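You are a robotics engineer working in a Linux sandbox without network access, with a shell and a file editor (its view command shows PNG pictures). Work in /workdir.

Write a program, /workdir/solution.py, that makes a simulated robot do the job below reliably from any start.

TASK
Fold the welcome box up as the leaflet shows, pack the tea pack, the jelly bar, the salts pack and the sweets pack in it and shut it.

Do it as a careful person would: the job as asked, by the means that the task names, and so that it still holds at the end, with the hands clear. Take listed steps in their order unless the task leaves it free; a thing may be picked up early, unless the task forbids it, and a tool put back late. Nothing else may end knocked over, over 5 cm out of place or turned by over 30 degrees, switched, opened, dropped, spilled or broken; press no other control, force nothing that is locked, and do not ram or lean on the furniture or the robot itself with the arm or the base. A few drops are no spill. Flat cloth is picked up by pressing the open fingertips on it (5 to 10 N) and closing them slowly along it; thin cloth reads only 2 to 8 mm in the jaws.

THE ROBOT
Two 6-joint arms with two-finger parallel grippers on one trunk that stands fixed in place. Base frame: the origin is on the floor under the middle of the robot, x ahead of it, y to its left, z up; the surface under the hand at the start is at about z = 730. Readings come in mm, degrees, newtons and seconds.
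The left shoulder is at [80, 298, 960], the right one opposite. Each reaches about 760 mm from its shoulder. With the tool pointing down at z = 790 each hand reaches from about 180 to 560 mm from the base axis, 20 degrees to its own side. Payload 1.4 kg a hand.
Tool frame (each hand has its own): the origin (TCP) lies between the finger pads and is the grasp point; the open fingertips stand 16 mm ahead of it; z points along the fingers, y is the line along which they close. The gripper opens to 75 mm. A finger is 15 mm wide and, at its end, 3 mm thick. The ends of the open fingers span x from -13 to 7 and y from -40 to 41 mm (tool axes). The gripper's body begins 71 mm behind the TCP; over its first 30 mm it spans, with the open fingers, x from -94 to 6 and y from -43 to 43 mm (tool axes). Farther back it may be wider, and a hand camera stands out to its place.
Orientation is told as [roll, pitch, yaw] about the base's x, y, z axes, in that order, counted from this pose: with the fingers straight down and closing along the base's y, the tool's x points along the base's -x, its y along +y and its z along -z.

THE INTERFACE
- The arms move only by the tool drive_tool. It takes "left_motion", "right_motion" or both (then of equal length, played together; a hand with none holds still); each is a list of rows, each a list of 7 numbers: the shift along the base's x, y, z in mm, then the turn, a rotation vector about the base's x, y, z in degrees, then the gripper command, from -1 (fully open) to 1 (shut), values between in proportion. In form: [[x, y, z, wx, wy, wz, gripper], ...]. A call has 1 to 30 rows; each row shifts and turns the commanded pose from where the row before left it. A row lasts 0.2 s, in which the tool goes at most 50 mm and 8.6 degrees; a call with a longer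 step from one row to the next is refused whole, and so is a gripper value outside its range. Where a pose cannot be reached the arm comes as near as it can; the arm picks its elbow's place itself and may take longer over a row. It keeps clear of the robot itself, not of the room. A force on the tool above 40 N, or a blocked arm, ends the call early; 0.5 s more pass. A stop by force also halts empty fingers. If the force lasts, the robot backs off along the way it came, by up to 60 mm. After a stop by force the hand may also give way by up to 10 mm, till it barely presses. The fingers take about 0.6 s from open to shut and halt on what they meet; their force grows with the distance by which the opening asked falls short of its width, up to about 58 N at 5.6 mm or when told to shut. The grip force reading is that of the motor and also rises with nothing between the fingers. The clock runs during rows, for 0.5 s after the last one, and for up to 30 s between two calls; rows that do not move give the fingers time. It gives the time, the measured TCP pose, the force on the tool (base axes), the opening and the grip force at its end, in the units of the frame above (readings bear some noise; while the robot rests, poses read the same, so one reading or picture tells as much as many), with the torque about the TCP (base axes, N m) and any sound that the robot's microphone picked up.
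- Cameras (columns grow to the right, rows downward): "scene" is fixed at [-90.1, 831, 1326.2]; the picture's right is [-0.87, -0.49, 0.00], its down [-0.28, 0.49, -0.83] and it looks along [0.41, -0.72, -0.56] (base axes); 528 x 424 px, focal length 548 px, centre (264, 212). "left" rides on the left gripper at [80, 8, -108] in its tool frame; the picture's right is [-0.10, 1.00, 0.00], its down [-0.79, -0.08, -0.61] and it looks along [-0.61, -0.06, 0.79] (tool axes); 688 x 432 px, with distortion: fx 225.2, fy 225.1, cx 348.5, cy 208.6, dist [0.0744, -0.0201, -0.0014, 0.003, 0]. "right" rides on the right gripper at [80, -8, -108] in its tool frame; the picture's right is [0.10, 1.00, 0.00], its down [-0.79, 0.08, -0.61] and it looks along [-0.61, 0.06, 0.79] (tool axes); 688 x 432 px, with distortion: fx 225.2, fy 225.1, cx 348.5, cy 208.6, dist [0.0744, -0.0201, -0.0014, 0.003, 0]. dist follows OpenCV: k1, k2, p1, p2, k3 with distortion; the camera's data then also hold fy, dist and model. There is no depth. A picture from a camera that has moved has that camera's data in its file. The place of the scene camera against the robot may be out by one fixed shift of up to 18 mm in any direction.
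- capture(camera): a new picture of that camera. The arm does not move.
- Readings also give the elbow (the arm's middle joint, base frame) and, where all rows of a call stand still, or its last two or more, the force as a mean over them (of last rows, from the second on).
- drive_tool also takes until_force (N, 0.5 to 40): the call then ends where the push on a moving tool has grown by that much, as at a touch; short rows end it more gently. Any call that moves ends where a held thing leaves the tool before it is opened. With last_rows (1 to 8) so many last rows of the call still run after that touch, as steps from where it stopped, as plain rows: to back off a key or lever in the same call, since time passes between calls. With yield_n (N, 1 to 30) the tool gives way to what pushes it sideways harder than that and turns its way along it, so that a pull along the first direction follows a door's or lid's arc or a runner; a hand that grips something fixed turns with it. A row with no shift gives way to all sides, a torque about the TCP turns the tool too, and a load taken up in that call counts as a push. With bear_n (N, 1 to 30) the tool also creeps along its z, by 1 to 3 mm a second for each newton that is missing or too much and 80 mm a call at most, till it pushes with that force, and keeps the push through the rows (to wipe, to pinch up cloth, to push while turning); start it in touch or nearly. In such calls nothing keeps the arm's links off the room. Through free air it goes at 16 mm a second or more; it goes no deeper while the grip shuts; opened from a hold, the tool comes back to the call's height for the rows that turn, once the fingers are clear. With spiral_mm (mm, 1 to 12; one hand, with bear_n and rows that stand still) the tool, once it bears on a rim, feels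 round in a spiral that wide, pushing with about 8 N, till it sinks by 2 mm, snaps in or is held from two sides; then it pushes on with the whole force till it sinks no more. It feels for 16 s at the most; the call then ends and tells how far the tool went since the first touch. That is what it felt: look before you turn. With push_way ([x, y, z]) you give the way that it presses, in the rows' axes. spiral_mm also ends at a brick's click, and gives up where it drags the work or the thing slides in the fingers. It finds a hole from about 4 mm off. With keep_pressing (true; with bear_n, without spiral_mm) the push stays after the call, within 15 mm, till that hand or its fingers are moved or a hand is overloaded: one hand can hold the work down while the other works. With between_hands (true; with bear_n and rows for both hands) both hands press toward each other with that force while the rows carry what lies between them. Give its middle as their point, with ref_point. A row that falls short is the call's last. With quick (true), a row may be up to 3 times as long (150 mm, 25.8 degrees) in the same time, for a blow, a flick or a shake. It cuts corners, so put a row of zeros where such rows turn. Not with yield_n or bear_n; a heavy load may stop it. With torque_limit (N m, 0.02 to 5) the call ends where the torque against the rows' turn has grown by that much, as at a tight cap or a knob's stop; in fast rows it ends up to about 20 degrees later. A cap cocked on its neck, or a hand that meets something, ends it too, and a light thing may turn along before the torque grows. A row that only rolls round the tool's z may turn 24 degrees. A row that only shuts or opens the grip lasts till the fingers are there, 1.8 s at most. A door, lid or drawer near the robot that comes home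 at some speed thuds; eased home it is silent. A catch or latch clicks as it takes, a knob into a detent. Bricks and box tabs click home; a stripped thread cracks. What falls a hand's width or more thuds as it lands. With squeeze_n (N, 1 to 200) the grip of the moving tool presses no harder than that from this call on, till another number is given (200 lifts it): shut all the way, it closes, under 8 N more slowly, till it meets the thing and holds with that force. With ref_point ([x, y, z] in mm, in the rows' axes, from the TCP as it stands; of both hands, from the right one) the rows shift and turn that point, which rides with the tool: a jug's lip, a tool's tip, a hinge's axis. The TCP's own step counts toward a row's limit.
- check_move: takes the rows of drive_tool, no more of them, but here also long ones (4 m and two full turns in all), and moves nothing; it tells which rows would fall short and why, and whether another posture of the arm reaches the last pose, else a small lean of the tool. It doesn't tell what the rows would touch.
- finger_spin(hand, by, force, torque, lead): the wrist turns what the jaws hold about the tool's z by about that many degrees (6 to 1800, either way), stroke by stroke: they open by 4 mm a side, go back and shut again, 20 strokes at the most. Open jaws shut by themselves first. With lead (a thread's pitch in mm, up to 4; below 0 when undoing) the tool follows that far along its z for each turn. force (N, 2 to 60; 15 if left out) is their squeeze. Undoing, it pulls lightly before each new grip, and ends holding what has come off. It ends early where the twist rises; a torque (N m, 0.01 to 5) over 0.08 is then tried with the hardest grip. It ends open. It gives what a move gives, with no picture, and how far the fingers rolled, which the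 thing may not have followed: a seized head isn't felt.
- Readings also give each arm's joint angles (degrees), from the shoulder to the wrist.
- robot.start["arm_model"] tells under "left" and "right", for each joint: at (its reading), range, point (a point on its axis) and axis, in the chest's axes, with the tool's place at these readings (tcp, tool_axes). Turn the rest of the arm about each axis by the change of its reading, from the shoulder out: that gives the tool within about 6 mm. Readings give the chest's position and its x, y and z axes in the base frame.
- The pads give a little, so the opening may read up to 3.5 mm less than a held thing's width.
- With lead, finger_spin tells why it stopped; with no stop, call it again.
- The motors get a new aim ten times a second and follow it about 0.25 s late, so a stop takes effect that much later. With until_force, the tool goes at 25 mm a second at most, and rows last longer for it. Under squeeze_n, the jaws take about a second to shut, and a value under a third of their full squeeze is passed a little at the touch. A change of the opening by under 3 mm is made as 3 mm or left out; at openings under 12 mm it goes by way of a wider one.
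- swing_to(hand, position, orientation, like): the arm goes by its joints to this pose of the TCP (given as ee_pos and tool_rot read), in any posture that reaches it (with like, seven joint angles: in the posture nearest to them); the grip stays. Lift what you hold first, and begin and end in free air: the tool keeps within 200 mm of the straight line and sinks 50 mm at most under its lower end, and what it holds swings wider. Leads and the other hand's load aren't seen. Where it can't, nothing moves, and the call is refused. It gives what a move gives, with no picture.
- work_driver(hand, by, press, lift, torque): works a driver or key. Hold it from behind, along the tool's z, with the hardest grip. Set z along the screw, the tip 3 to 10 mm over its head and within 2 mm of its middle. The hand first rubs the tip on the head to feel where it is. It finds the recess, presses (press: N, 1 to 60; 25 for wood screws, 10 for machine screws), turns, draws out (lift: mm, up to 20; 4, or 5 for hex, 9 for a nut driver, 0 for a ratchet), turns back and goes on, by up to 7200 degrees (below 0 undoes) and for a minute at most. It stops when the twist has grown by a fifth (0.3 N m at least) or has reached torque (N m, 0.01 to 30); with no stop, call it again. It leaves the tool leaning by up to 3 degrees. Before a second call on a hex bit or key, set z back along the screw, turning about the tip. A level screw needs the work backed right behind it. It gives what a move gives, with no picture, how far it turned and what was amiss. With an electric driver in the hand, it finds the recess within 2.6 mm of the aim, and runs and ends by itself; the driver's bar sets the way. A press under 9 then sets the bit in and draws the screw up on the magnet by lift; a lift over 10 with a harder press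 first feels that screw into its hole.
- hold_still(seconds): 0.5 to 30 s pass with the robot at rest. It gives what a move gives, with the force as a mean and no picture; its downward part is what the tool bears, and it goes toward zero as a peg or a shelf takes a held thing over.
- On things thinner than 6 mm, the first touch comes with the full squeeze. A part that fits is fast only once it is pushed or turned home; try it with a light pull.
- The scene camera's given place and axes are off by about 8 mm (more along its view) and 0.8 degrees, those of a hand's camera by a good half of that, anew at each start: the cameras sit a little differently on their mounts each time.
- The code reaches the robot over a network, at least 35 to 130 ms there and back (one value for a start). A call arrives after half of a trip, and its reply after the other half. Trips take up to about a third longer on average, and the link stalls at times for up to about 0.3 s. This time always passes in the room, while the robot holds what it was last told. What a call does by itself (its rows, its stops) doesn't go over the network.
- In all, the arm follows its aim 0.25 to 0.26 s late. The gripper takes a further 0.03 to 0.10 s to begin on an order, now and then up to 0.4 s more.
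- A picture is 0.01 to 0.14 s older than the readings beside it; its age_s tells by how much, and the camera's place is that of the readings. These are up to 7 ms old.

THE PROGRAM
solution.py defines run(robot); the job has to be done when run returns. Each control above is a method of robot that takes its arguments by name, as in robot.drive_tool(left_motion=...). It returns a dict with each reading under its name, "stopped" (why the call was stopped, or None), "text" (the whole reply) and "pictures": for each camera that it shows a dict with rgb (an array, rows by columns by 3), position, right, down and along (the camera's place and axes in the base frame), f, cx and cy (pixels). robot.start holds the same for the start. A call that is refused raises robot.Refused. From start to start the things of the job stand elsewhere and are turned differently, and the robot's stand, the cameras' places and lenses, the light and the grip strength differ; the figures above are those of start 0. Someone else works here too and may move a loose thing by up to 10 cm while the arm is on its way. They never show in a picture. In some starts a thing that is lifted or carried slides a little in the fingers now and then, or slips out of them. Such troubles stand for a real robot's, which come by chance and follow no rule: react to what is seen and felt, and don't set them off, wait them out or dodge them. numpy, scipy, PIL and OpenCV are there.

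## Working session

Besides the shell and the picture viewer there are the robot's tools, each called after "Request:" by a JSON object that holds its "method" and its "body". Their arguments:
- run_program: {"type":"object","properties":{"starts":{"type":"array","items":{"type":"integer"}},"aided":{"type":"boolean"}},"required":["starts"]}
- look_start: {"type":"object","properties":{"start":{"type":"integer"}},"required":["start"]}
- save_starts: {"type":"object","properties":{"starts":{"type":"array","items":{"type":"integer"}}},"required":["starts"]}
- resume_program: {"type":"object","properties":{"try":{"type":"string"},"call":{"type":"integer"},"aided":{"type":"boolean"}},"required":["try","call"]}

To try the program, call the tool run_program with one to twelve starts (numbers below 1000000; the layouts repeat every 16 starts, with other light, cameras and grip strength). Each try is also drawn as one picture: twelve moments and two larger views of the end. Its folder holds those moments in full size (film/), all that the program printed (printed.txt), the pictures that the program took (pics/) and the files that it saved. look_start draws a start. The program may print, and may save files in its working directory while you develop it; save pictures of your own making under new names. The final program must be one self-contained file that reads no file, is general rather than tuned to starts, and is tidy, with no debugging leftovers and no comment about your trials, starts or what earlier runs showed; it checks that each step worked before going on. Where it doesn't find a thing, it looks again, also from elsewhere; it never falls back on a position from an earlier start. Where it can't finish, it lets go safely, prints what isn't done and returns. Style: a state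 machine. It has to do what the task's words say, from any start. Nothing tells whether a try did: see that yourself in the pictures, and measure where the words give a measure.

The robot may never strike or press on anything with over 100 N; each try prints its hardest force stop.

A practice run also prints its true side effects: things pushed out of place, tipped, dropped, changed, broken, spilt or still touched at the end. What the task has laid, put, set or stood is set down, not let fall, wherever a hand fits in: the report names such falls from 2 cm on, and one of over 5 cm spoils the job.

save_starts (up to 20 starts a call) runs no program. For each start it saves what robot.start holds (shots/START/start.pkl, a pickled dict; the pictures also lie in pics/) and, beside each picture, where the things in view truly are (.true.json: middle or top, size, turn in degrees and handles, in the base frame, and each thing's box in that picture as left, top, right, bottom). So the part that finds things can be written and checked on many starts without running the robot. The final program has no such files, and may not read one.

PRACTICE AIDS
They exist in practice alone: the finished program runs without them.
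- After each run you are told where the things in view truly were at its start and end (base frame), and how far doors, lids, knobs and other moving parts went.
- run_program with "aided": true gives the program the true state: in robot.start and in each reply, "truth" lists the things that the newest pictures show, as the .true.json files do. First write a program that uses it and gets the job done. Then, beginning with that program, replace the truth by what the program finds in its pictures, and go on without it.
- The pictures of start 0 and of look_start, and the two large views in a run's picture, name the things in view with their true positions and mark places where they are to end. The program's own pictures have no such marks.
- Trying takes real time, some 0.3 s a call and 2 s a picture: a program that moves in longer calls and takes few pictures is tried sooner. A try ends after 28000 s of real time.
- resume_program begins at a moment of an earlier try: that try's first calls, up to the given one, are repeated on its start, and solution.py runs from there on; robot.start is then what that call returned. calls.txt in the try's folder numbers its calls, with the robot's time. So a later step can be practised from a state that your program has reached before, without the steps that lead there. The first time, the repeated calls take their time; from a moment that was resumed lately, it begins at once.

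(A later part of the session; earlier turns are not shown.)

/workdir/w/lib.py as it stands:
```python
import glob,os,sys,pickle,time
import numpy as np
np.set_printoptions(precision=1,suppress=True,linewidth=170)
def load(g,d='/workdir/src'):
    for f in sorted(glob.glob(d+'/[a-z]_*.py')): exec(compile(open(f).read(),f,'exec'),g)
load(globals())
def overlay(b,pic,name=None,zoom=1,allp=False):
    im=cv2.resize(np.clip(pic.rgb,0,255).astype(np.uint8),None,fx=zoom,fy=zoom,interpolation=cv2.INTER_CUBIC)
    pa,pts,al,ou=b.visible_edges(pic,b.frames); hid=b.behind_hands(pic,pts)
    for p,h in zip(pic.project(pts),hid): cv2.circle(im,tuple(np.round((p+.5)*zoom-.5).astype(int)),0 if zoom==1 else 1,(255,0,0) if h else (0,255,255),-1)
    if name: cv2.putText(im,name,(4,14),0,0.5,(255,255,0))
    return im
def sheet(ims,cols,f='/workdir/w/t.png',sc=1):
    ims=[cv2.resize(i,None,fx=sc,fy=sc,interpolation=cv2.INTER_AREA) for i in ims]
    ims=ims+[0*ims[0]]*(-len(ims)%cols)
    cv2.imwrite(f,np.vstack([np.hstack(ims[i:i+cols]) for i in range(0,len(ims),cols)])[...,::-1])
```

```bash
cd /workdir; cat src/d_motion.py; cat w/aid.py
```

```text
# ----------------------------------------------------------------------------- moving

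MIRROR = np.diag([1.0, -1.0, 1.0])
ROW_TIME, CALL_ROWS = 0.2, 30


class Goal:
    """Where a point of the tool (its anchor) truly is to be, and the force that it is to press with there."""

    def __init__(self, point, frame, width, anchor=TIP, push=(0, 0, 0)):
        self.point, self.frame, self.width = np.array(point, float), frame, width
        self.anchor, self.push = np.array(anchor, float), np.array(push, float)

    @property
    def tcp(self):
        return self.point - self.frame @ self.anchor

    def shifted(self, by=(0, 0, 0), width=None, push=(0, 0, 0)):
        return Goal(self.point + by, self.frame, self.width if width is None else width, self.anchor, push)


class Hands:
    """Moves the arms to goals and keeps the belief up to date."""

    def __init__(self, robot):
        self.robot = robot
        self.arms = {side: Arm(side, robot.start) for side in SIDES}
        self.belief = Belief(self.arms, table=730.0)
        self.balance = {}
        self.goal = {side: self.here(side) for side in SIDES}

    def here(self, side, anchor=TIP):
        tcp, frame = self.belief.true_pose(side)
        return Goal(tcp + frame @ anchor, frame, self.arms[side].told_width, anchor)

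    def at(self, side, point, frame, width, finger=0, push=(0, 0, 0), anchor=TIP):
        """A goal in the carton's frame (z from the table), given for the left hand and mirrored for the right."""
        place, flip = self.belief.place, np.eye(3) if side == LEFT else MIRROR
        axes = turn(place[3] * Z) @ flip
        return Goal(place[:3] + axes @ point - CARD / 2 * Z, axes @ frame @ flip, width,
                    flip @ (anchor + finger * width / 2 * Y), axes @ push)

    def local(self, side, point):
        """The inverse of at, for a point."""
        place = self.belief.place
        return (point - place[:3] + CARD / 2 * Z) @ turn(place[3] * Z) * vec(1, side, 1)

    def plan(self, side, goals):
        """The poses that the arm has to be told for these goals, and the worst miss among them."""
        arm, poses, worst = self.arms[side], [], 0.0
        joints = arm.joints
        for goal in goals:
            true, miss = arm.solve(goal.tcp, goal.frame, joints)
            joints = true - self.belief.joint_error(side, true - self.belief.joint_error(side, true))
            _, _, axes, pivots = arm.chain(true)
            told = joints + np.cross(axes, goal.point - pivots) @ goal.push / STIFFNESS
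            worst = max(worst, miss + 3 * np.abs(told - np.clip(told, *arm.limits.T)).max())
            poses.append((*arm.chain(told)[:2], goal.width))
        return poses, worst

    def reaches(self, side, *goals):
        return self.plan(side, goals)[1] < 1

    def move(self, paths, speed=180.0, spin=42.0, rest=0, **options):
        """Play paths = {side: goal or goals}; paths of equal length keep in step."""
        paths = {side: path if isinstance(path, list) else [path] for side, path in paths.items()}
        legs = {}
        for side, path in paths.items():
            poses, arm = self.plan(side, path)[0], self.arms[side]
            legs[side] = [(b[0] - a[0], turn_vector(b[1] @ a[1].T), a[2], b[2])
                          for a, b in zip([(*arm.told, arm.told_width)] + poses, poses)]
        counts = {side: [int(np.ceil(max(np.linalg.norm(leg[0]) / speed, np.linalg.norm(leg[1]) / spin,
                                         abs(leg[3] - leg[2]) / 125, 0.01) / ROW_TIME)) for leg in legs[side]]
                  for side in paths}
        if len({len(path) for path in paths.values()}) == 1:
            counts = dict.fromkeys(paths, np.max(list(counts.values()), axis=0))
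        rows = {side: [[*(shift / count), *(rotation / count), 1 - 2 * np.clip(width / OPEN, 0, 1)]
                       for (shift, rotation, _, width), count in zip(legs[side], counts[side]) for _ in range(count)]
                for side in paths}
        length = max(map(len, rows.values())) + rest
        for side in paths:
            rows[side] += [[0.0] * 6 + rows[side][-1][6:]] * (length - len(rows[side]))
            self.goal[side] = paths[side][-1]
        for first in range(0, length, CALL_ROWS):
            if not self.drive({side: rows[side][first:first + CALL_ROWS] for side in paths}, options):
                return False
        return True

    def drive(self, rows, options):
        """One call of drive_tool; False if it was stopped or fell short."""
        motions = {NAME[side] + "_motion": np.array(rows[side], float).tolist() for side in rows}
        reply = self.note(self.robot.drive_tool(**motions, **options))
        for side, arm in self.arms.items():
            for row in rows.get(side, []):
                arm.told = arm.told[0] + row[:3], turn(row[3:6]) @ arm.told[1]
                arm.told_width = (1 - row[6]) * OPEN / 2
        lost = [side for side in SIDES if reply["stopped"] or NAME[side] + " hand out of reach" in reply["text"]]
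        for side in lost:
            self.regain(side)
        return not lost

    def note(self, reply):
        for arm in self.arms.values():
            arm.read(reply)
        self.reply = reply
        return reply

    def regain(self, side):
        """After a stop the commanded pose is unknown: come free, and give the arm its pose anew."""
        arm = self.arms[side]
        row = [*(-12 * arm.pose[1][:, 2]), 0, 0, 0, 1 - 2 * arm.told_width / OPEN]
        self.note(self.robot.drive_tool(**{arm.name + "_motion": np.array([row] * 2).tolist()}))
        arm.told = arm.pose
        try:
            self.note(self.robot.swing_to(hand=arm.name, position=self.reply[arm.name + "_ee_pos"],
                                          orientation=self.reply[arm.name + "_tool_rot"],
                                          like=self.reply[arm.name + "_joint angles"]))
        except self.robot.Refused:
            pass
        self.goal[side] = self.here(side)

    def miss(self, side):
        """Where the anchor of the latest goal truly is, from that goal."""
        return self.here(side, self.goal[side].anchor).point - self.goal[side].point

    def settle(self, side, tolerance=1.5):
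        """Make up for what friction in the joints has left of the way."""
        goal, extra = self.goal[side], np.zeros(3)
        for _ in range(2):
            miss = self.miss(side)
            if np.linalg.norm(miss) < tolerance:
                break
            extra -= miss
            self.move({side: goal.shifted(extra)})
            self.goal[side] = goal

    def picture(self, side):
        data = self.robot.capture(camera=NAME[side])["pictures"][NAME[side]]
        picture = Picture(data, self.balance.get(side))
        self.belief.aim(side, picture)
        return picture

    def look(self, side):
        """Take a picture and learn from it where the hand and the carton are."""
        picture = self.picture(side)
        picture.agree, picture.total = self.belief.fit(side, picture)
        if self.arms[side].width > 40 and picture.agree > 40:
            self.belief.fit_fingertips(side, picture)
        if side not in self.balance and picture.agree > 100:
            floor = np.array([(x, y, 0) for x in range(-45, 46, 10) for y in range(-75, 76, 10)])
            floor = floor @ turn(self.belief.place[3] * Z).T + self.belief.place[:3]
            pixels = picture.project(floor[picture.shows(floor) & ~self.belief.behind_hands(picture, floor)])
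            if len(pixels) > 30:
                gains = BROWN / np.median([sample(picture.raw[..., k], pixels) for k in range(3)], axis=1)
                self.balance[side] = gains / gains[1]
        return picture
"""dev wrapper: logging, truth, checkpoints"""
import sys; sys.path.insert(0,'/workdir/w')
from lib import *
import builtins,re,traceback
def short(n):
    w=n.replace('welcome box ','').split(); return ''.join(x[0] for x in w).upper() if len(w)>1 or w[0]!='lid' else 'LID'
class Spy:
    def __init__(s,robot):
        s.r=robot; s.start=robot.start; s.Refused=robot.Refused; s.n=0; s.T={}; s.now=[]; s.t=0; s.note(robot.start)
    def note(s,r):
        s.t=r.get('time_s',s.t)
        if r.get('truth'):
            s.now=r['truth']
            for t in r['truth']: s.T[t['name']]=t
    def __getattr__(s,k):
        f=getattr(s.r,k)
        def g(**kw):
            r=f(**kw); s.n+=1; s.note(r); s.last=r; return r
        return g
    def ang(s):
        b=s.T.get('welcome box')
        if not b: return ''
        return f"B{fm(np.array(b['centre'])-(0,0,731))}{b['yaw']+90:.0f}"+(f"/{b['tilt']}" if b['tilt'] else '')+' '+' '.join(f"{short(t['name'])}={t['now']:.0f}" for t in s.now if 'now' in t and abs(t['now'])>0.5)
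def cname(n):
    return {'front':'FW','back':'BW','lid':'LID','tuck':'TF'}[n] if isinstance(n,str) else 'LR'[n[1]<0]+{'front ear':'FE','back ear':'BE','wing':'LW','outer':'OW','top':'WT','inner':'IW'}[n[0]]
_drive,_look,_picture=Hands.drive,Hands.look,Hands.picture
VERB=[1]; STRICT=[1]
def fm(v): return '('+' '.join(f'{round(x)}' for x in v)+')'
_regain=Hands.regain
def regain(s,side):
    r=s.reply
    if 'regained' not in r: print(' !! ',r['stopped'] or '',' '.join(l[l.find('row'):][:110] for l in r['text'].split('\n') if 'out of reach' in l),'off',[round(np.linalg.norm(a.told[0]-a.pose[0])) for a in s.arms.values()])
    if STRICT[0]:
        print('  at stop',[(fm(s.local(h,s.here(h,s.goal[h].anchor).point)),fm(s.arms[h].force)) for h in SIDES],s.robot.ang())
        s.note(s.robot.hold_still(seconds=1)); print('  after',[fm(s.arms[h].force) for h in SIDES]); raise Trouble('stop')
    _regain(s,side); s.reply['regained']=1
Hands.regain=regain
def drive(s,rows,opt):
    ok=_drive(s,rows,opt); r=s.reply
    snd=[l for l in r['text'].split('\n') if 'sound' in l or 'heard' in l]
    if VERB[0] or not ok or snd:
        print(s.robot.n,' | '.join(f"{NAME[h][0]}{fm(s.local(h,s.here(h,s.goal[h].anchor).point))} e{fm(s.miss(h))} F{fm(s.arms[h].force)}"+(f" w{s.arms[h].width:.1f}" if 0.5<s.arms[h].width<74 else '') for h in rows),*[f'[{NAME[h][0]}F{fm(s.arms[h].force)}]' for h in SIDES if h not in rows and np.abs(s.arms[h].force).max()>4],s.robot.ang(),*snd)
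    return ok
def picture(s,side):
    p=_picture(s,side); n=s.robot.n
    pickle.dump(dict(side=side,state=dump(s),truth=s.robot.now,data={k:v for k,v in s.robot.last['pictures'][NAME[side]].items()}),open(f'p{n:03d}.pkl','wb'))
    return p
def look(s,side):
    p0=s.here(side).point; p=_look(s,side); b=s.belief
    cv2.imwrite(f'o{s.robot.n:03d}.jpg',overlay(b,p,f'{s.robot.n} {NAME[side]}')[...,::-1])
    if VERB[0]: print(s.robot.n,' look',NAME[side][0],f'{p.agree}/{p.total}','d',fm(s.here(side).point-p0),'P',fm(b.place),' '.join(f'{cname(n)}~{b.angle(n):.0f}' for n in CREASES if abs(b.angle(n))>1.5),'|',s.robot.ang())
    return p
Hands.drive,Hands.look,Hands.picture=drive,look,picture
def dump(s):
    return pickle.dumps({k:v for k,v in s.__dict__.items() if k!='robot'})
def undump(cls,robot,blob):
    s=cls.__new__(cls); s.__dict__.update(pickle.loads(blob)); s.robot=robot; return s
def mark(s,name):
    pickle.dump(dict(state=dump(s),n=s.robot.n,t=s.robot.t,T=s.robot.T),open(f'mark_{name}.pkl','wb')); print('MARK',name,'call',s.robot.n,'t',s.robot.t)
def resume(cls,robot,run,name):
    m=pickle.load(open(glob.glob(f'/workdir/runs/{run}*/mark_{name}.pkl')[0],'rb')); robot.n=m['n']; robot.T={**m['T'],**robot.T}
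    print('resumed',run,name,m['t'],robot.t); return undump(cls,robot,m['state'])
def truth_angles(s,spread=1):
    k={cname(n):n for n in CREASES}
    for t in s.robot.now:
        if 'now' in t: s.belief.expect(k[short(t['name'])],t['now'],spread)
def truth_place(s,shift=6,twist=2):
    b=s.robot.T['welcome box']; s.belief.expect_place(*b['centre'][:2],b['yaw']+90,shift,twist)
def main(f):
    def run(robot):
        o=open('out.txt','w',buffering=1); p=builtins.print
        builtins.print=lambda *a,**k: p(*a,**{**k,'file':o})
        try: f(Spy(robot),int(re.findall(r'start(\d+)',os.getcwd())[-1]))
        except Trouble as e: print('Trouble',e,[f'{f.name}:{f.lineno}' for f in traceback.extract_tb(e.__traceback__)][1:-3])
        except Exception: print(traceback.format_exc())
        builtins.print=p
    return run
def calib(H):
    v=VERB[0]; VERB[0]=0; truth_place(H,10,3)
    for P,R in(((0,130,150),attitude(0,0)),((0,100,70),attitude(-90,0,0,15)),((0,95,50),attitude(0,25,0,20))):
        H.move({s:H.at(s,P,R,75) for s in SIDES})
        for s in SIDES: H.look(s)
    VERB[0]=v
def T(H,*names):
    d={short(t['name']):t['now'] for t in H.robot.now if 'now' in t}; return [d.get(n) for n in names]

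def hold(H,o,p,R,F=22,f=(0,0)):
    H.move({o:[H.at(o,(*p,15),R,0),H.at(o,(*p,0),R,0)]}); H.move({o:H.at(o,(*p,1.6),R,0,push=(*f,-F))},speed=100)
    print('  off',round(np.linalg.norm(H.arms[o].told[0]-H.arms[o].pose[0])))
def unhold(H,o,z=40):
    g=H.goal[o]; H.move({o:[g.shifted(),g.shifted((0,0,z))]},speed=100)
def tlook(H,s): truth_angles(H); H.look(s)
def both(f): return {s:f(s) for s in SIDES}
```

```bash
cd /workdir; cat w/steps2.py; cat solution.py; cat w/lib.py
```

```text
from aid import *
from steps import pos,holder,press,edge_h,BACK,wait,relocate,shift_pack,drag
MID=vec(-1,0,14.5)
def hull(w):
    P=[(x,s*(w/2+t),z) for s in(1,-1) for x,t,z in((6.5,3,14.5),(-8.5,3,14.5),(6.5,22,-60),(-55,22,-60))]
    P+=[(x,y,z) for x in(6,-94) for y in(-43,43) for z in(-71,-101)]
    P+=[(80+x,y,-108+z) for x in(-15,15) for y in(-26,26) for z in(-15,15)]
    P+=[(-44+45*cosd(a),45*sind(a),z) for a in range(0,360,45) for z in(-150,-210)]
    return np.array(P)
def low(g):
    z=(g.tcp+hull(g.width)@g.frame.T)[:,2]-730; return [round(z[a:b].min()) for a,b in((0,8),(8,16),(16,24),(24,40))]
def feas(H,s,goals):
    poses,w=H.plan(s,goals); arm=H.arms[s]; rows=[]
    for a,b in zip([(*arm.told,0)]+poses,poses): rows.append([*(b[0]-a[0]),*turn_vector(b[1]@a[1].T),-1])
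    try: t=H.robot.check_move(**{NAME[s]+'_motion':np.array(rows).tolist()})['text']
    except H.robot.Refused as e: t=str(e)
    return f'w{w:.0f} '+t[:420].replace('\n',' ')
def park(H,s,w=60): H.move({s:H.at(s,(-10,215,130),attitude(0,10,0,10),w)})
def catch(H,s,name,p,C,w=60):
    p=vec(*p,0)
    def G(an,inw,z,y,pt,lam,C=0,D=0,w=w,al=0):
        return H.at(s,p+X*(al+(15 if an is BACK else 0))-Y*inw+z*Z,attitude(y,pt,0,lam),w,1,push=-C*Y-D*Z,anchor=an)
    H.move({s:G(BACK,-10,30,-10,-6,5)}); tlook(H,s)
    H.move({s:[G(BACK,-10,0,-10,-6,5),G(BACK,-10,0,-10,-6,5,0,2),G(BACK,-2,0,-10,-6,5,0,2),G(BACK,0,0,-10,-6,5,C,2),G(BACK,0,3,-10,-6,5,C),G(BACK,0,8,-10,10,5,C),G(BACK,0,10,-10,25,5,C)]},speed=60); h=edge_h(H,name)
    H.move({s:[G(BACK,0,10,4,25,5,C),G(TIP,0,0,4,25,8,C,1.5)]},speed=60); print('catch',name,f'{h:.1f} {edge_h(H,name):.1f}')
    return G
def on_ear(H,s,end,a,e,beta,c,u,v,w=0,back=0,f=0,finger=0):
    r=vec(end*cosd(a),0,sind(a)); n=vec(-end*sind(a),0,cosd(a)); eh=Y*cosd(e)+n*sind(e)
    z=-(cosd(beta)*eh+sind(beta)*r); x=c*(sind(beta)*eh-cosd(beta)*r)
    return H.at(s,vec(56*end,90.5,.8)+u*r+v*eh-back*z,np.array([x,np.cross(z,x),z]).T,w,finger,push=-f*Z,anchor=MID)
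def carry(H,to,n):
    """yields k/n while moving the believed place to (x,y,yaw)"""
    p0=H.belief.place.copy()
    for k in range(1,n+1):
        if to is not None: H.belief.place[:]=p0+(vec(to[0],to[1],p0[2],to[2])-p0)*k/n
        yield k/n
def lift(H,s,end,to,beta=35,top=86,e=33,u=28,v=17):
    o=-s; name=cname(('back ear' if end>0 else 'front ear',s)); pt=-end*beta
    G=catch(H,s,name,(74 if end>0 else -89,140.5),5); an=BACK if end>0 else TIP
    H.move({s:[G(TIP,3,0,0,15,30,3,1.5),G(TIP,15,0,0,8,90-e,2,1.5)]},speed=70)
    H.move({s:[G(an,22,1,0,pt/2,90-e,1,1),G(an,30,3,0,pt,90-e,.5,.5)]},speed=70)
    A=lambda a,w=0,back=0,f=0,finger=0: on_ear(H,s,end,a,e,beta,end,u,v,w,back,f,finger)
    H.move({s:[A(3,w,finger=1) for w in(45,30,15,0)]},speed=25,rest=2)
    H.move({s:A(20)},speed=60)
    g=H.goal[o]; H.move({o:[g.shifted(),g.shifted((0,0,70))]},speed=120); park(H,o)
    H.move({s:[A(20+(top-20)*k,f=1.5*k) for k in carry(H,to,5)]},speed=70,spin=30); wait(H,3); print('peak',H.robot.ang())
    H.move({s:[A(a) for a in np.linspace(top,top*.55,3)]},spin=30)
    H.move({s:[A(top*.55,30),A(top*.55,30,50)]}); relocate(H,s); print('rest',H.robot.ang())
def over(H,s,end,a0,a1,to,beta=40,u=26,v=-5,hold=4):
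    A=lambda a,w=0,back=0,f=0: on_ear(H,s,end,a,0,beta,1,u,v,w,back,f)
    B=lambda w,back=0: on_ear(H,s,end,a0,8,beta,1,u,v,w,back)
    H.move({s:B(40,70)}); tlook(H,s)
    H.move({s:B(40)},speed=80); H.move({s:B(0)},rest=1)
    H.move({s:[A(a0+(90-a0)*k,f=k) for k in carry(H,to,3)]},speed=80,spin=30)
    print(feas(H,s,[A(a,f=3) for a in range(100,161,10)]))
    H.move({s:[A(a,f=np.interp(a,[90,150],[1,3])) for a in np.linspace(90,a1,5)[1:]]},speed=80,spin=30)
    wait(H,hold); print('peak',H.robot.ang())
    H.move({s:[A(a) for a in np.linspace(a1,a1*.57,4)]},spin=35)
    H.move({s:[A(a1*.57,40),A(a1*.57,40,70)]}); relocate(H,s); print('rest',H.robot.ang())
def lift(H,s,end,to,top=86,e=33,u=28,v=17):
    o=-s; name=cname(('back ear' if end>0 else 'front ear',s)); b0=0 if end>0 else 25
    G=catch(H,s,name,(76 if end>0 else -89,140.5),5)
    H.move({s:[G(TIP,3,0,0,15,30,3,1.5),G(TIP,15,0,0,5+b0/3,90-e,2,1.5),G(TIP,27,1,0,b0,90-e,1,1)]},speed=70)
    def A(a,w=0,back=0,f=0,finger=0,t=0):
        g=on_ear(H,s,end,a,e,np.interp(a,[0,40],[b0,35]),end,u,v,w,back,f,finger)
        g.push=g.push+H.at(s,Z,np.eye(3),0,push=t*vec(-end*sind(a),0,cosd(a))).push; return g
    H.move({s:[A(0,w,finger=end) for w in(45,30,15,4)]},speed=25,rest=1)
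    H.move({s:[A(a,4,t=.5+a/16) for a in(10,20,30,40)]},speed=60)
    H.move({s:[A(40,0,t=3),A(40,0)]},speed=60)
    g=H.goal[o]; H.move({o:[g.shifted(),g.shifted((0,0,70))]},speed=120); park(H,o)
    H.move({s:[A(40+(top-40)*k,f=1.5*k) for k in carry(H,to,3)]},speed=70,spin=30); wait(H,3); print('peak',H.robot.ang())
    H.move({s:[A(a) for a in np.linspace(top,top*.55,3)]},spin=30)
    H.move({s:[A(top*.55,30),A(top*.55,30,50)]}); relocate(H,s); print('rest',H.robot.ang())
def over(H,s,end,a0,a1,to,to2,beta=44,u=31,v=23,hold=4):
    A=lambda a,w=0,back=0,f=0,e=-3: on_ear(H,s,end,a,e,beta,1,u,v,w,back,f)
    print(feas(H,s,[A(a0,60,70,e=8),A(a0,60,e=8)]))
    H.move({s:A(a0,60,70,e=8)}); tlook(H,s)
    H.move({s:A(a0,60,e=8)},speed=80); H.move({s:[A(a0,w,e=8) for w in(40,20,0)]},rest=1)
    H.move({s:[A(a0+(100-a0)*k,f=k) for k in carry(H,to,3)]},speed=80,spin=30)
    print(feas(H,s,[A(a,f=3) for a in range(110,161,10)]))
    H.move({s:[A(a,f=np.interp(a,[90,150],[1,3])) for a in np.linspace(100,a1,5)[1:]]},speed=80,spin=30)
    wait(H,hold); print('peak',H.robot.ang())
    H.move({s:[A(a) for a in np.linspace(a1,100,4)]},spin=35)
    H.move({s:[A(100+(a1*.56-100)*k) for k in carry(H,to2,2)]},speed=80,spin=30)
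    H.move({s:[A(a1*.56,40),A(a1*.56,40,70)]}); relocate(H,s); print('rest',H.robot.ang())
def fork(H,s,end,b1,e=33,u=30,v=17):
    o=-s; name=cname(('back ear' if end>0 else 'front ear',s)); b0=0 if end>0 else 25
    G=catch(H,s,name,(78 if end>0 else -91,140.5),5)
    H.move({s:[G(TIP,3,0,0,15,30,3,1.5),G(TIP,15,0,0,5+b0/3,90-e,2,1.5),G(TIP,27,1,0,b0,90-e,1,1)]},speed=70)
    def A(a,w=0,finger=0,t=0):
        g=on_ear(H,s,end,a,e,np.interp(a,[0,42],[b0,b1]),end,u,v,w,0,0,finger)
        g.push=H.at(s,Z,np.eye(3),0,push=t*vec(-end*sind(a),0,cosd(a))).push; return g
    H.move({s:[A(0,w,finger=end) for w in(45,30,15,4)]},speed=25,rest=1)
    H.move({s:[A(a,4,t=.5+a/13) for a in(10,20,30,42)]},speed=60,rest=2)
    H.move({s:[A(42,0,t=3.5),A(42,0)]},speed=60)
    g=H.goal[o]; H.move({o:[g.shifted(),g.shifted((0,0,70))]},speed=120); park(H,o)
def roll_over(H,s,end,a0,e0,a1,to,to2,beta=44,u=30,v=17,hold=4):
    A=lambda a,w=0,back=0,f=0,e=-3: on_ear(H,s,end,a,e,beta,1,u,v,w,back,f)
    for k in carry(H,to,3): H.move({s:A(a0+(100-a0)*k,f=1.5*k,e=np.interp(k,[0,.7],[e0,-4]))},speed=80,spin=30)
    print(feas(H,s,[A(a,f=3) for a in range(110,161,10)]))
    for aa in np.array_split(np.linspace(100,a1,5)[1:],2): H.move({s:[A(a,f=np.interp(a,[90,150],[1,3])) for a in aa]},speed=80,spin=30)
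    wait(H,hold); print('peak',H.robot.ang())
    H.move({s:[A(a) for a in np.linspace(a1,100,4)]},spin=35)
    H.move({s:[A(100+(a1*.54-100)*k) for k in carry(H,to2,2)]},speed=80,spin=30)
    H.move({s:[A(a1*.54,30),A(a1*.54,30,60)]}); relocate(H,s); print('rest',H.robot.ang())
def back_wall(H,s):
    fork(H,s,1,44); roll_over(H,s,1,42,33,152,(395,0,18),(385,0,15))
def front_wall(H,s):
    e,u,v,top=33,30,17,86
    fork(H,s,-1,37); A=lambda a,w=0,back=0,f=0: on_ear(H,s,-1,a,e,37,-1,u,v,w,back,f)
    H.move({s:[A(42+(top-42)*k,f=1.5*k) for k in carry(H,(385,0,0),3)]},speed=70,spin=30); wait(H,3); print('peak',H.robot.ang())
    H.move({s:[A(top+(48-top)*k) for k in carry(H,(405,0,0),3)]},spin=30)
    H.move({s:[A(48,30),A(48,30,50)]}); relocate(H,s); print('rest',H.robot.ang()); mark(H,'f1')
    A=lambda w,back=0: on_ear(H,s,-1,58,12,44,1,30,17,w,back)
    print(feas(H,s,[A(50,70),A(50)]))
    H.move({s:A(50,70)}); tlook(H,s)
    H.move({s:A(50)},speed=80); H.move({s:[A(w) for w in(30,15,0)]},rest=1)
    roll_over(H,s,-1,58,12,152,(370,0,-12),(380,0,0))
def release(H,o):
    g=H.goal[o]; H.move({o:[g.shifted(),g.shifted((0,0,90))]},speed=120); park(H,o)
def hold_in(H,o,p=(-15,28),F=15,f=(0,0)):
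    R=attitude(-90,25,0,8); H.move({o:H.at(o,(*p,110),R,0)}); tlook(H,o)
    H.move({o:[H.at(o,(*p,15),R,0),H.at(o,(*p,0),R,0),H.at(o,(*p,1.6),R,0,push=(*f,-F))]},speed=110)
def ear(H,s,end,top=145,u=17,rad=40,hold=2):
    a=H.belief.angle('back' if end>0 else 'front'); name=cname(('back ear' if end>0 else 'front ear',s))
    r=vec(end*cosd(a),0,sind(a)); n=vec(-end*sind(a),0,cosd(a))
    def A(e,f=0,up=0,rad=rad):
        eh=Y*cosd(e)+n*sind(e); t=n*cosd(e)-Y*sind(e)
        R=attitude(-90,np.interp(e,[45,100],[52 if end>0 else 45,42]),20*end*cosd(max(e,0)))
        return H.at(s,vec(56*end,90.5,.8)+u*r+rad*eh-4*t+up*Z,R,0,push=f*t,anchor=BACK)
    F=lambda e: .3+e/75
    H.move({s:A(-25,0,35,80)}); H.move({s:[A(-25,0,3,70),A(-20)]},speed=80); H.settle(s)
    for ee in np.array_split(np.linspace(0,top,9),3): H.move({s:[A(e,F(e)) for e in ee]},speed=70)
    x=press(H,s,n*cosd(top)-Y*sind(top),1.5,2); wait(H,hold); pk=T(H,name,'FW','BW')
    H.move({s:[A(e) for e in np.linspace(top,top*.45,4)]+[A(top*.45,0,45,60)]},speed=100); print('ear',name,'extra',round(x),'peak',pk,'rest',H.robot.ang())
def raise_side(H,s,x=-15,r=48):
    G=catch(H,s,cname(('inner',s)),(x,209),4.5,w=70)
    H.move({s:[G(TIP,0,3,0,25,28,3.5),G(TIP,6,5,0,25,54,2)]},speed=70); H.move({s:[G(TIP,45,6,0,25,54,1)]},speed=70)
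    def A(a,f=0,out=0):
        t=vec(0,-sind(a),cosd(a)); return H.at(s,vec(x,93+r*cosd(a)+out,r*sind(a))-1.5*t,attitude(0,25,0,np.interp(a,[25,90],[54,30])),70,1,push=f*t)
    for aa in((15,30,45),(60,75),(92,)): H.move({s:[A(a,.5+a/30) for a in aa]},speed=70)
    press(H,s,-Y,1.5,2); wait(H,2); print('peak',H.robot.ang())
    H.move({s:[A(75),A(55),A(35),A(30,0,60)]},speed=110); tlook(H,s); print('rest',H.robot.ang())
def roll_side(H,s,x=-15):
    def A(outer,inner,f=(0,0,0)):
        d=vec(*outer)-vec(*inner); lean=np.degrees(np.arctan2(-d[1],d[0]))
        return H.at(s,vec(x,*outer),attitude(0,25,0,lean),np.linalg.norm(d),1,push=f)
    def W(a,r=40): return 93+r*cosd(a)+2*sind(a),r*sind(a)-2*cosd(a)
    def L(p,lean,w): return p[0]-w*cosd(lean),p[1]+w*sind(lean)
    H.move({s:[A((200,30),L((200,30),55,12)),A(W(30),L(W(30),55,12))]},speed=100)
    H.move({s:[A(W(a),L(W(a),55,w),(0,-a/35,0)) for a,w in((50,25),(70,42),(90,55))]},speed=70)
    for phis in((-55,-30),(0,25),(45,65),(80,90)):
        gs=[]
        for ph in phis:
            r=np.interp(ph,[-60,0,90],[36,40,43]); inner=(89.5-r*cosd(ph)-2*sind(ph),59-r*sind(ph))
            outer=(94,min(40,inner[1]-np.interp(ph,[25,70],[12,0])))
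            gs.append(A(outer,inner,(0,-np.interp(ph,[-30,60,90],[4,2,0]),-np.interp(ph,[-55,0,60,90],[1,3,3,1]))))
        H.move({s:gs},speed=50,rest=1)
    g=H.goal[s]; H.move({s:g.shifted(width=0,push=-2*Z)},rest=3); print('pinched',H.robot.ang())
    H.move({s:[g.shifted(width=24),g.shifted((0,0,80),width=24)]},speed=100); tlook(H,s); print('rest',H.robot.ang())
import sys; sys.path.insert(0,'/workdir/w')
from steps2 import *
@main
def run(robot,st):
    H=resume(Hands,robot,'035_start13','e'); VERB[0]=1
    s,o=RIGHT,LEFT
    raise_side(H,s); mark(H,'s1'); roll_side(H,s); mark(H,'s2')
import glob,os,sys,pickle,time
import numpy as np
np.set_printoptions(precision=1,suppress=True,linewidth=170)
def load(g,d='/workdir/src'):
    for f in sorted(glob.glob(d+'/[a-z]_*.py')): exec(compile(open(f).read(),f,'exec'),g)
load(globals())
def overlay(b,pic,name=None,zoom=1,allp=False):
    im=cv2.resize(np.clip(pic.rgb,0,255).astype(np.uint8),None,fx=zoom,fy=zoom,interpolation=cv2.INTER_CUBIC)
    pa,pts,al,ou=b.visible_edges(pic,b.frames); hid=b.behind_hands(pic,pts)
    for p,h in zip(pic.project(pts),hid): cv2.circle(im,tuple(np.round((p+.5)*zoom-.5).astype(int)),0 if zoom==1 else 1,(255,0,0) if h else (0,255,255),-1)
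    if name: cv2.putText(im,name,(4,14),0,0.5,(255,255,0))
    return im
def sheet(ims,cols,f='/workdir/w/t.png',sc=1):
    ims=[cv2.resize(i,None,fx=sc,fy=sc,interpolation=cv2.INTER_AREA) for i in ims]
    ims=ims+[0*ims[0]]*(-len(ims)%cols)
    cv2.imwrite(f,np.vstack([np.hstack(ims[i:i+cols]) for i in range(0,len(ims),cols)])[...,::-1])
```

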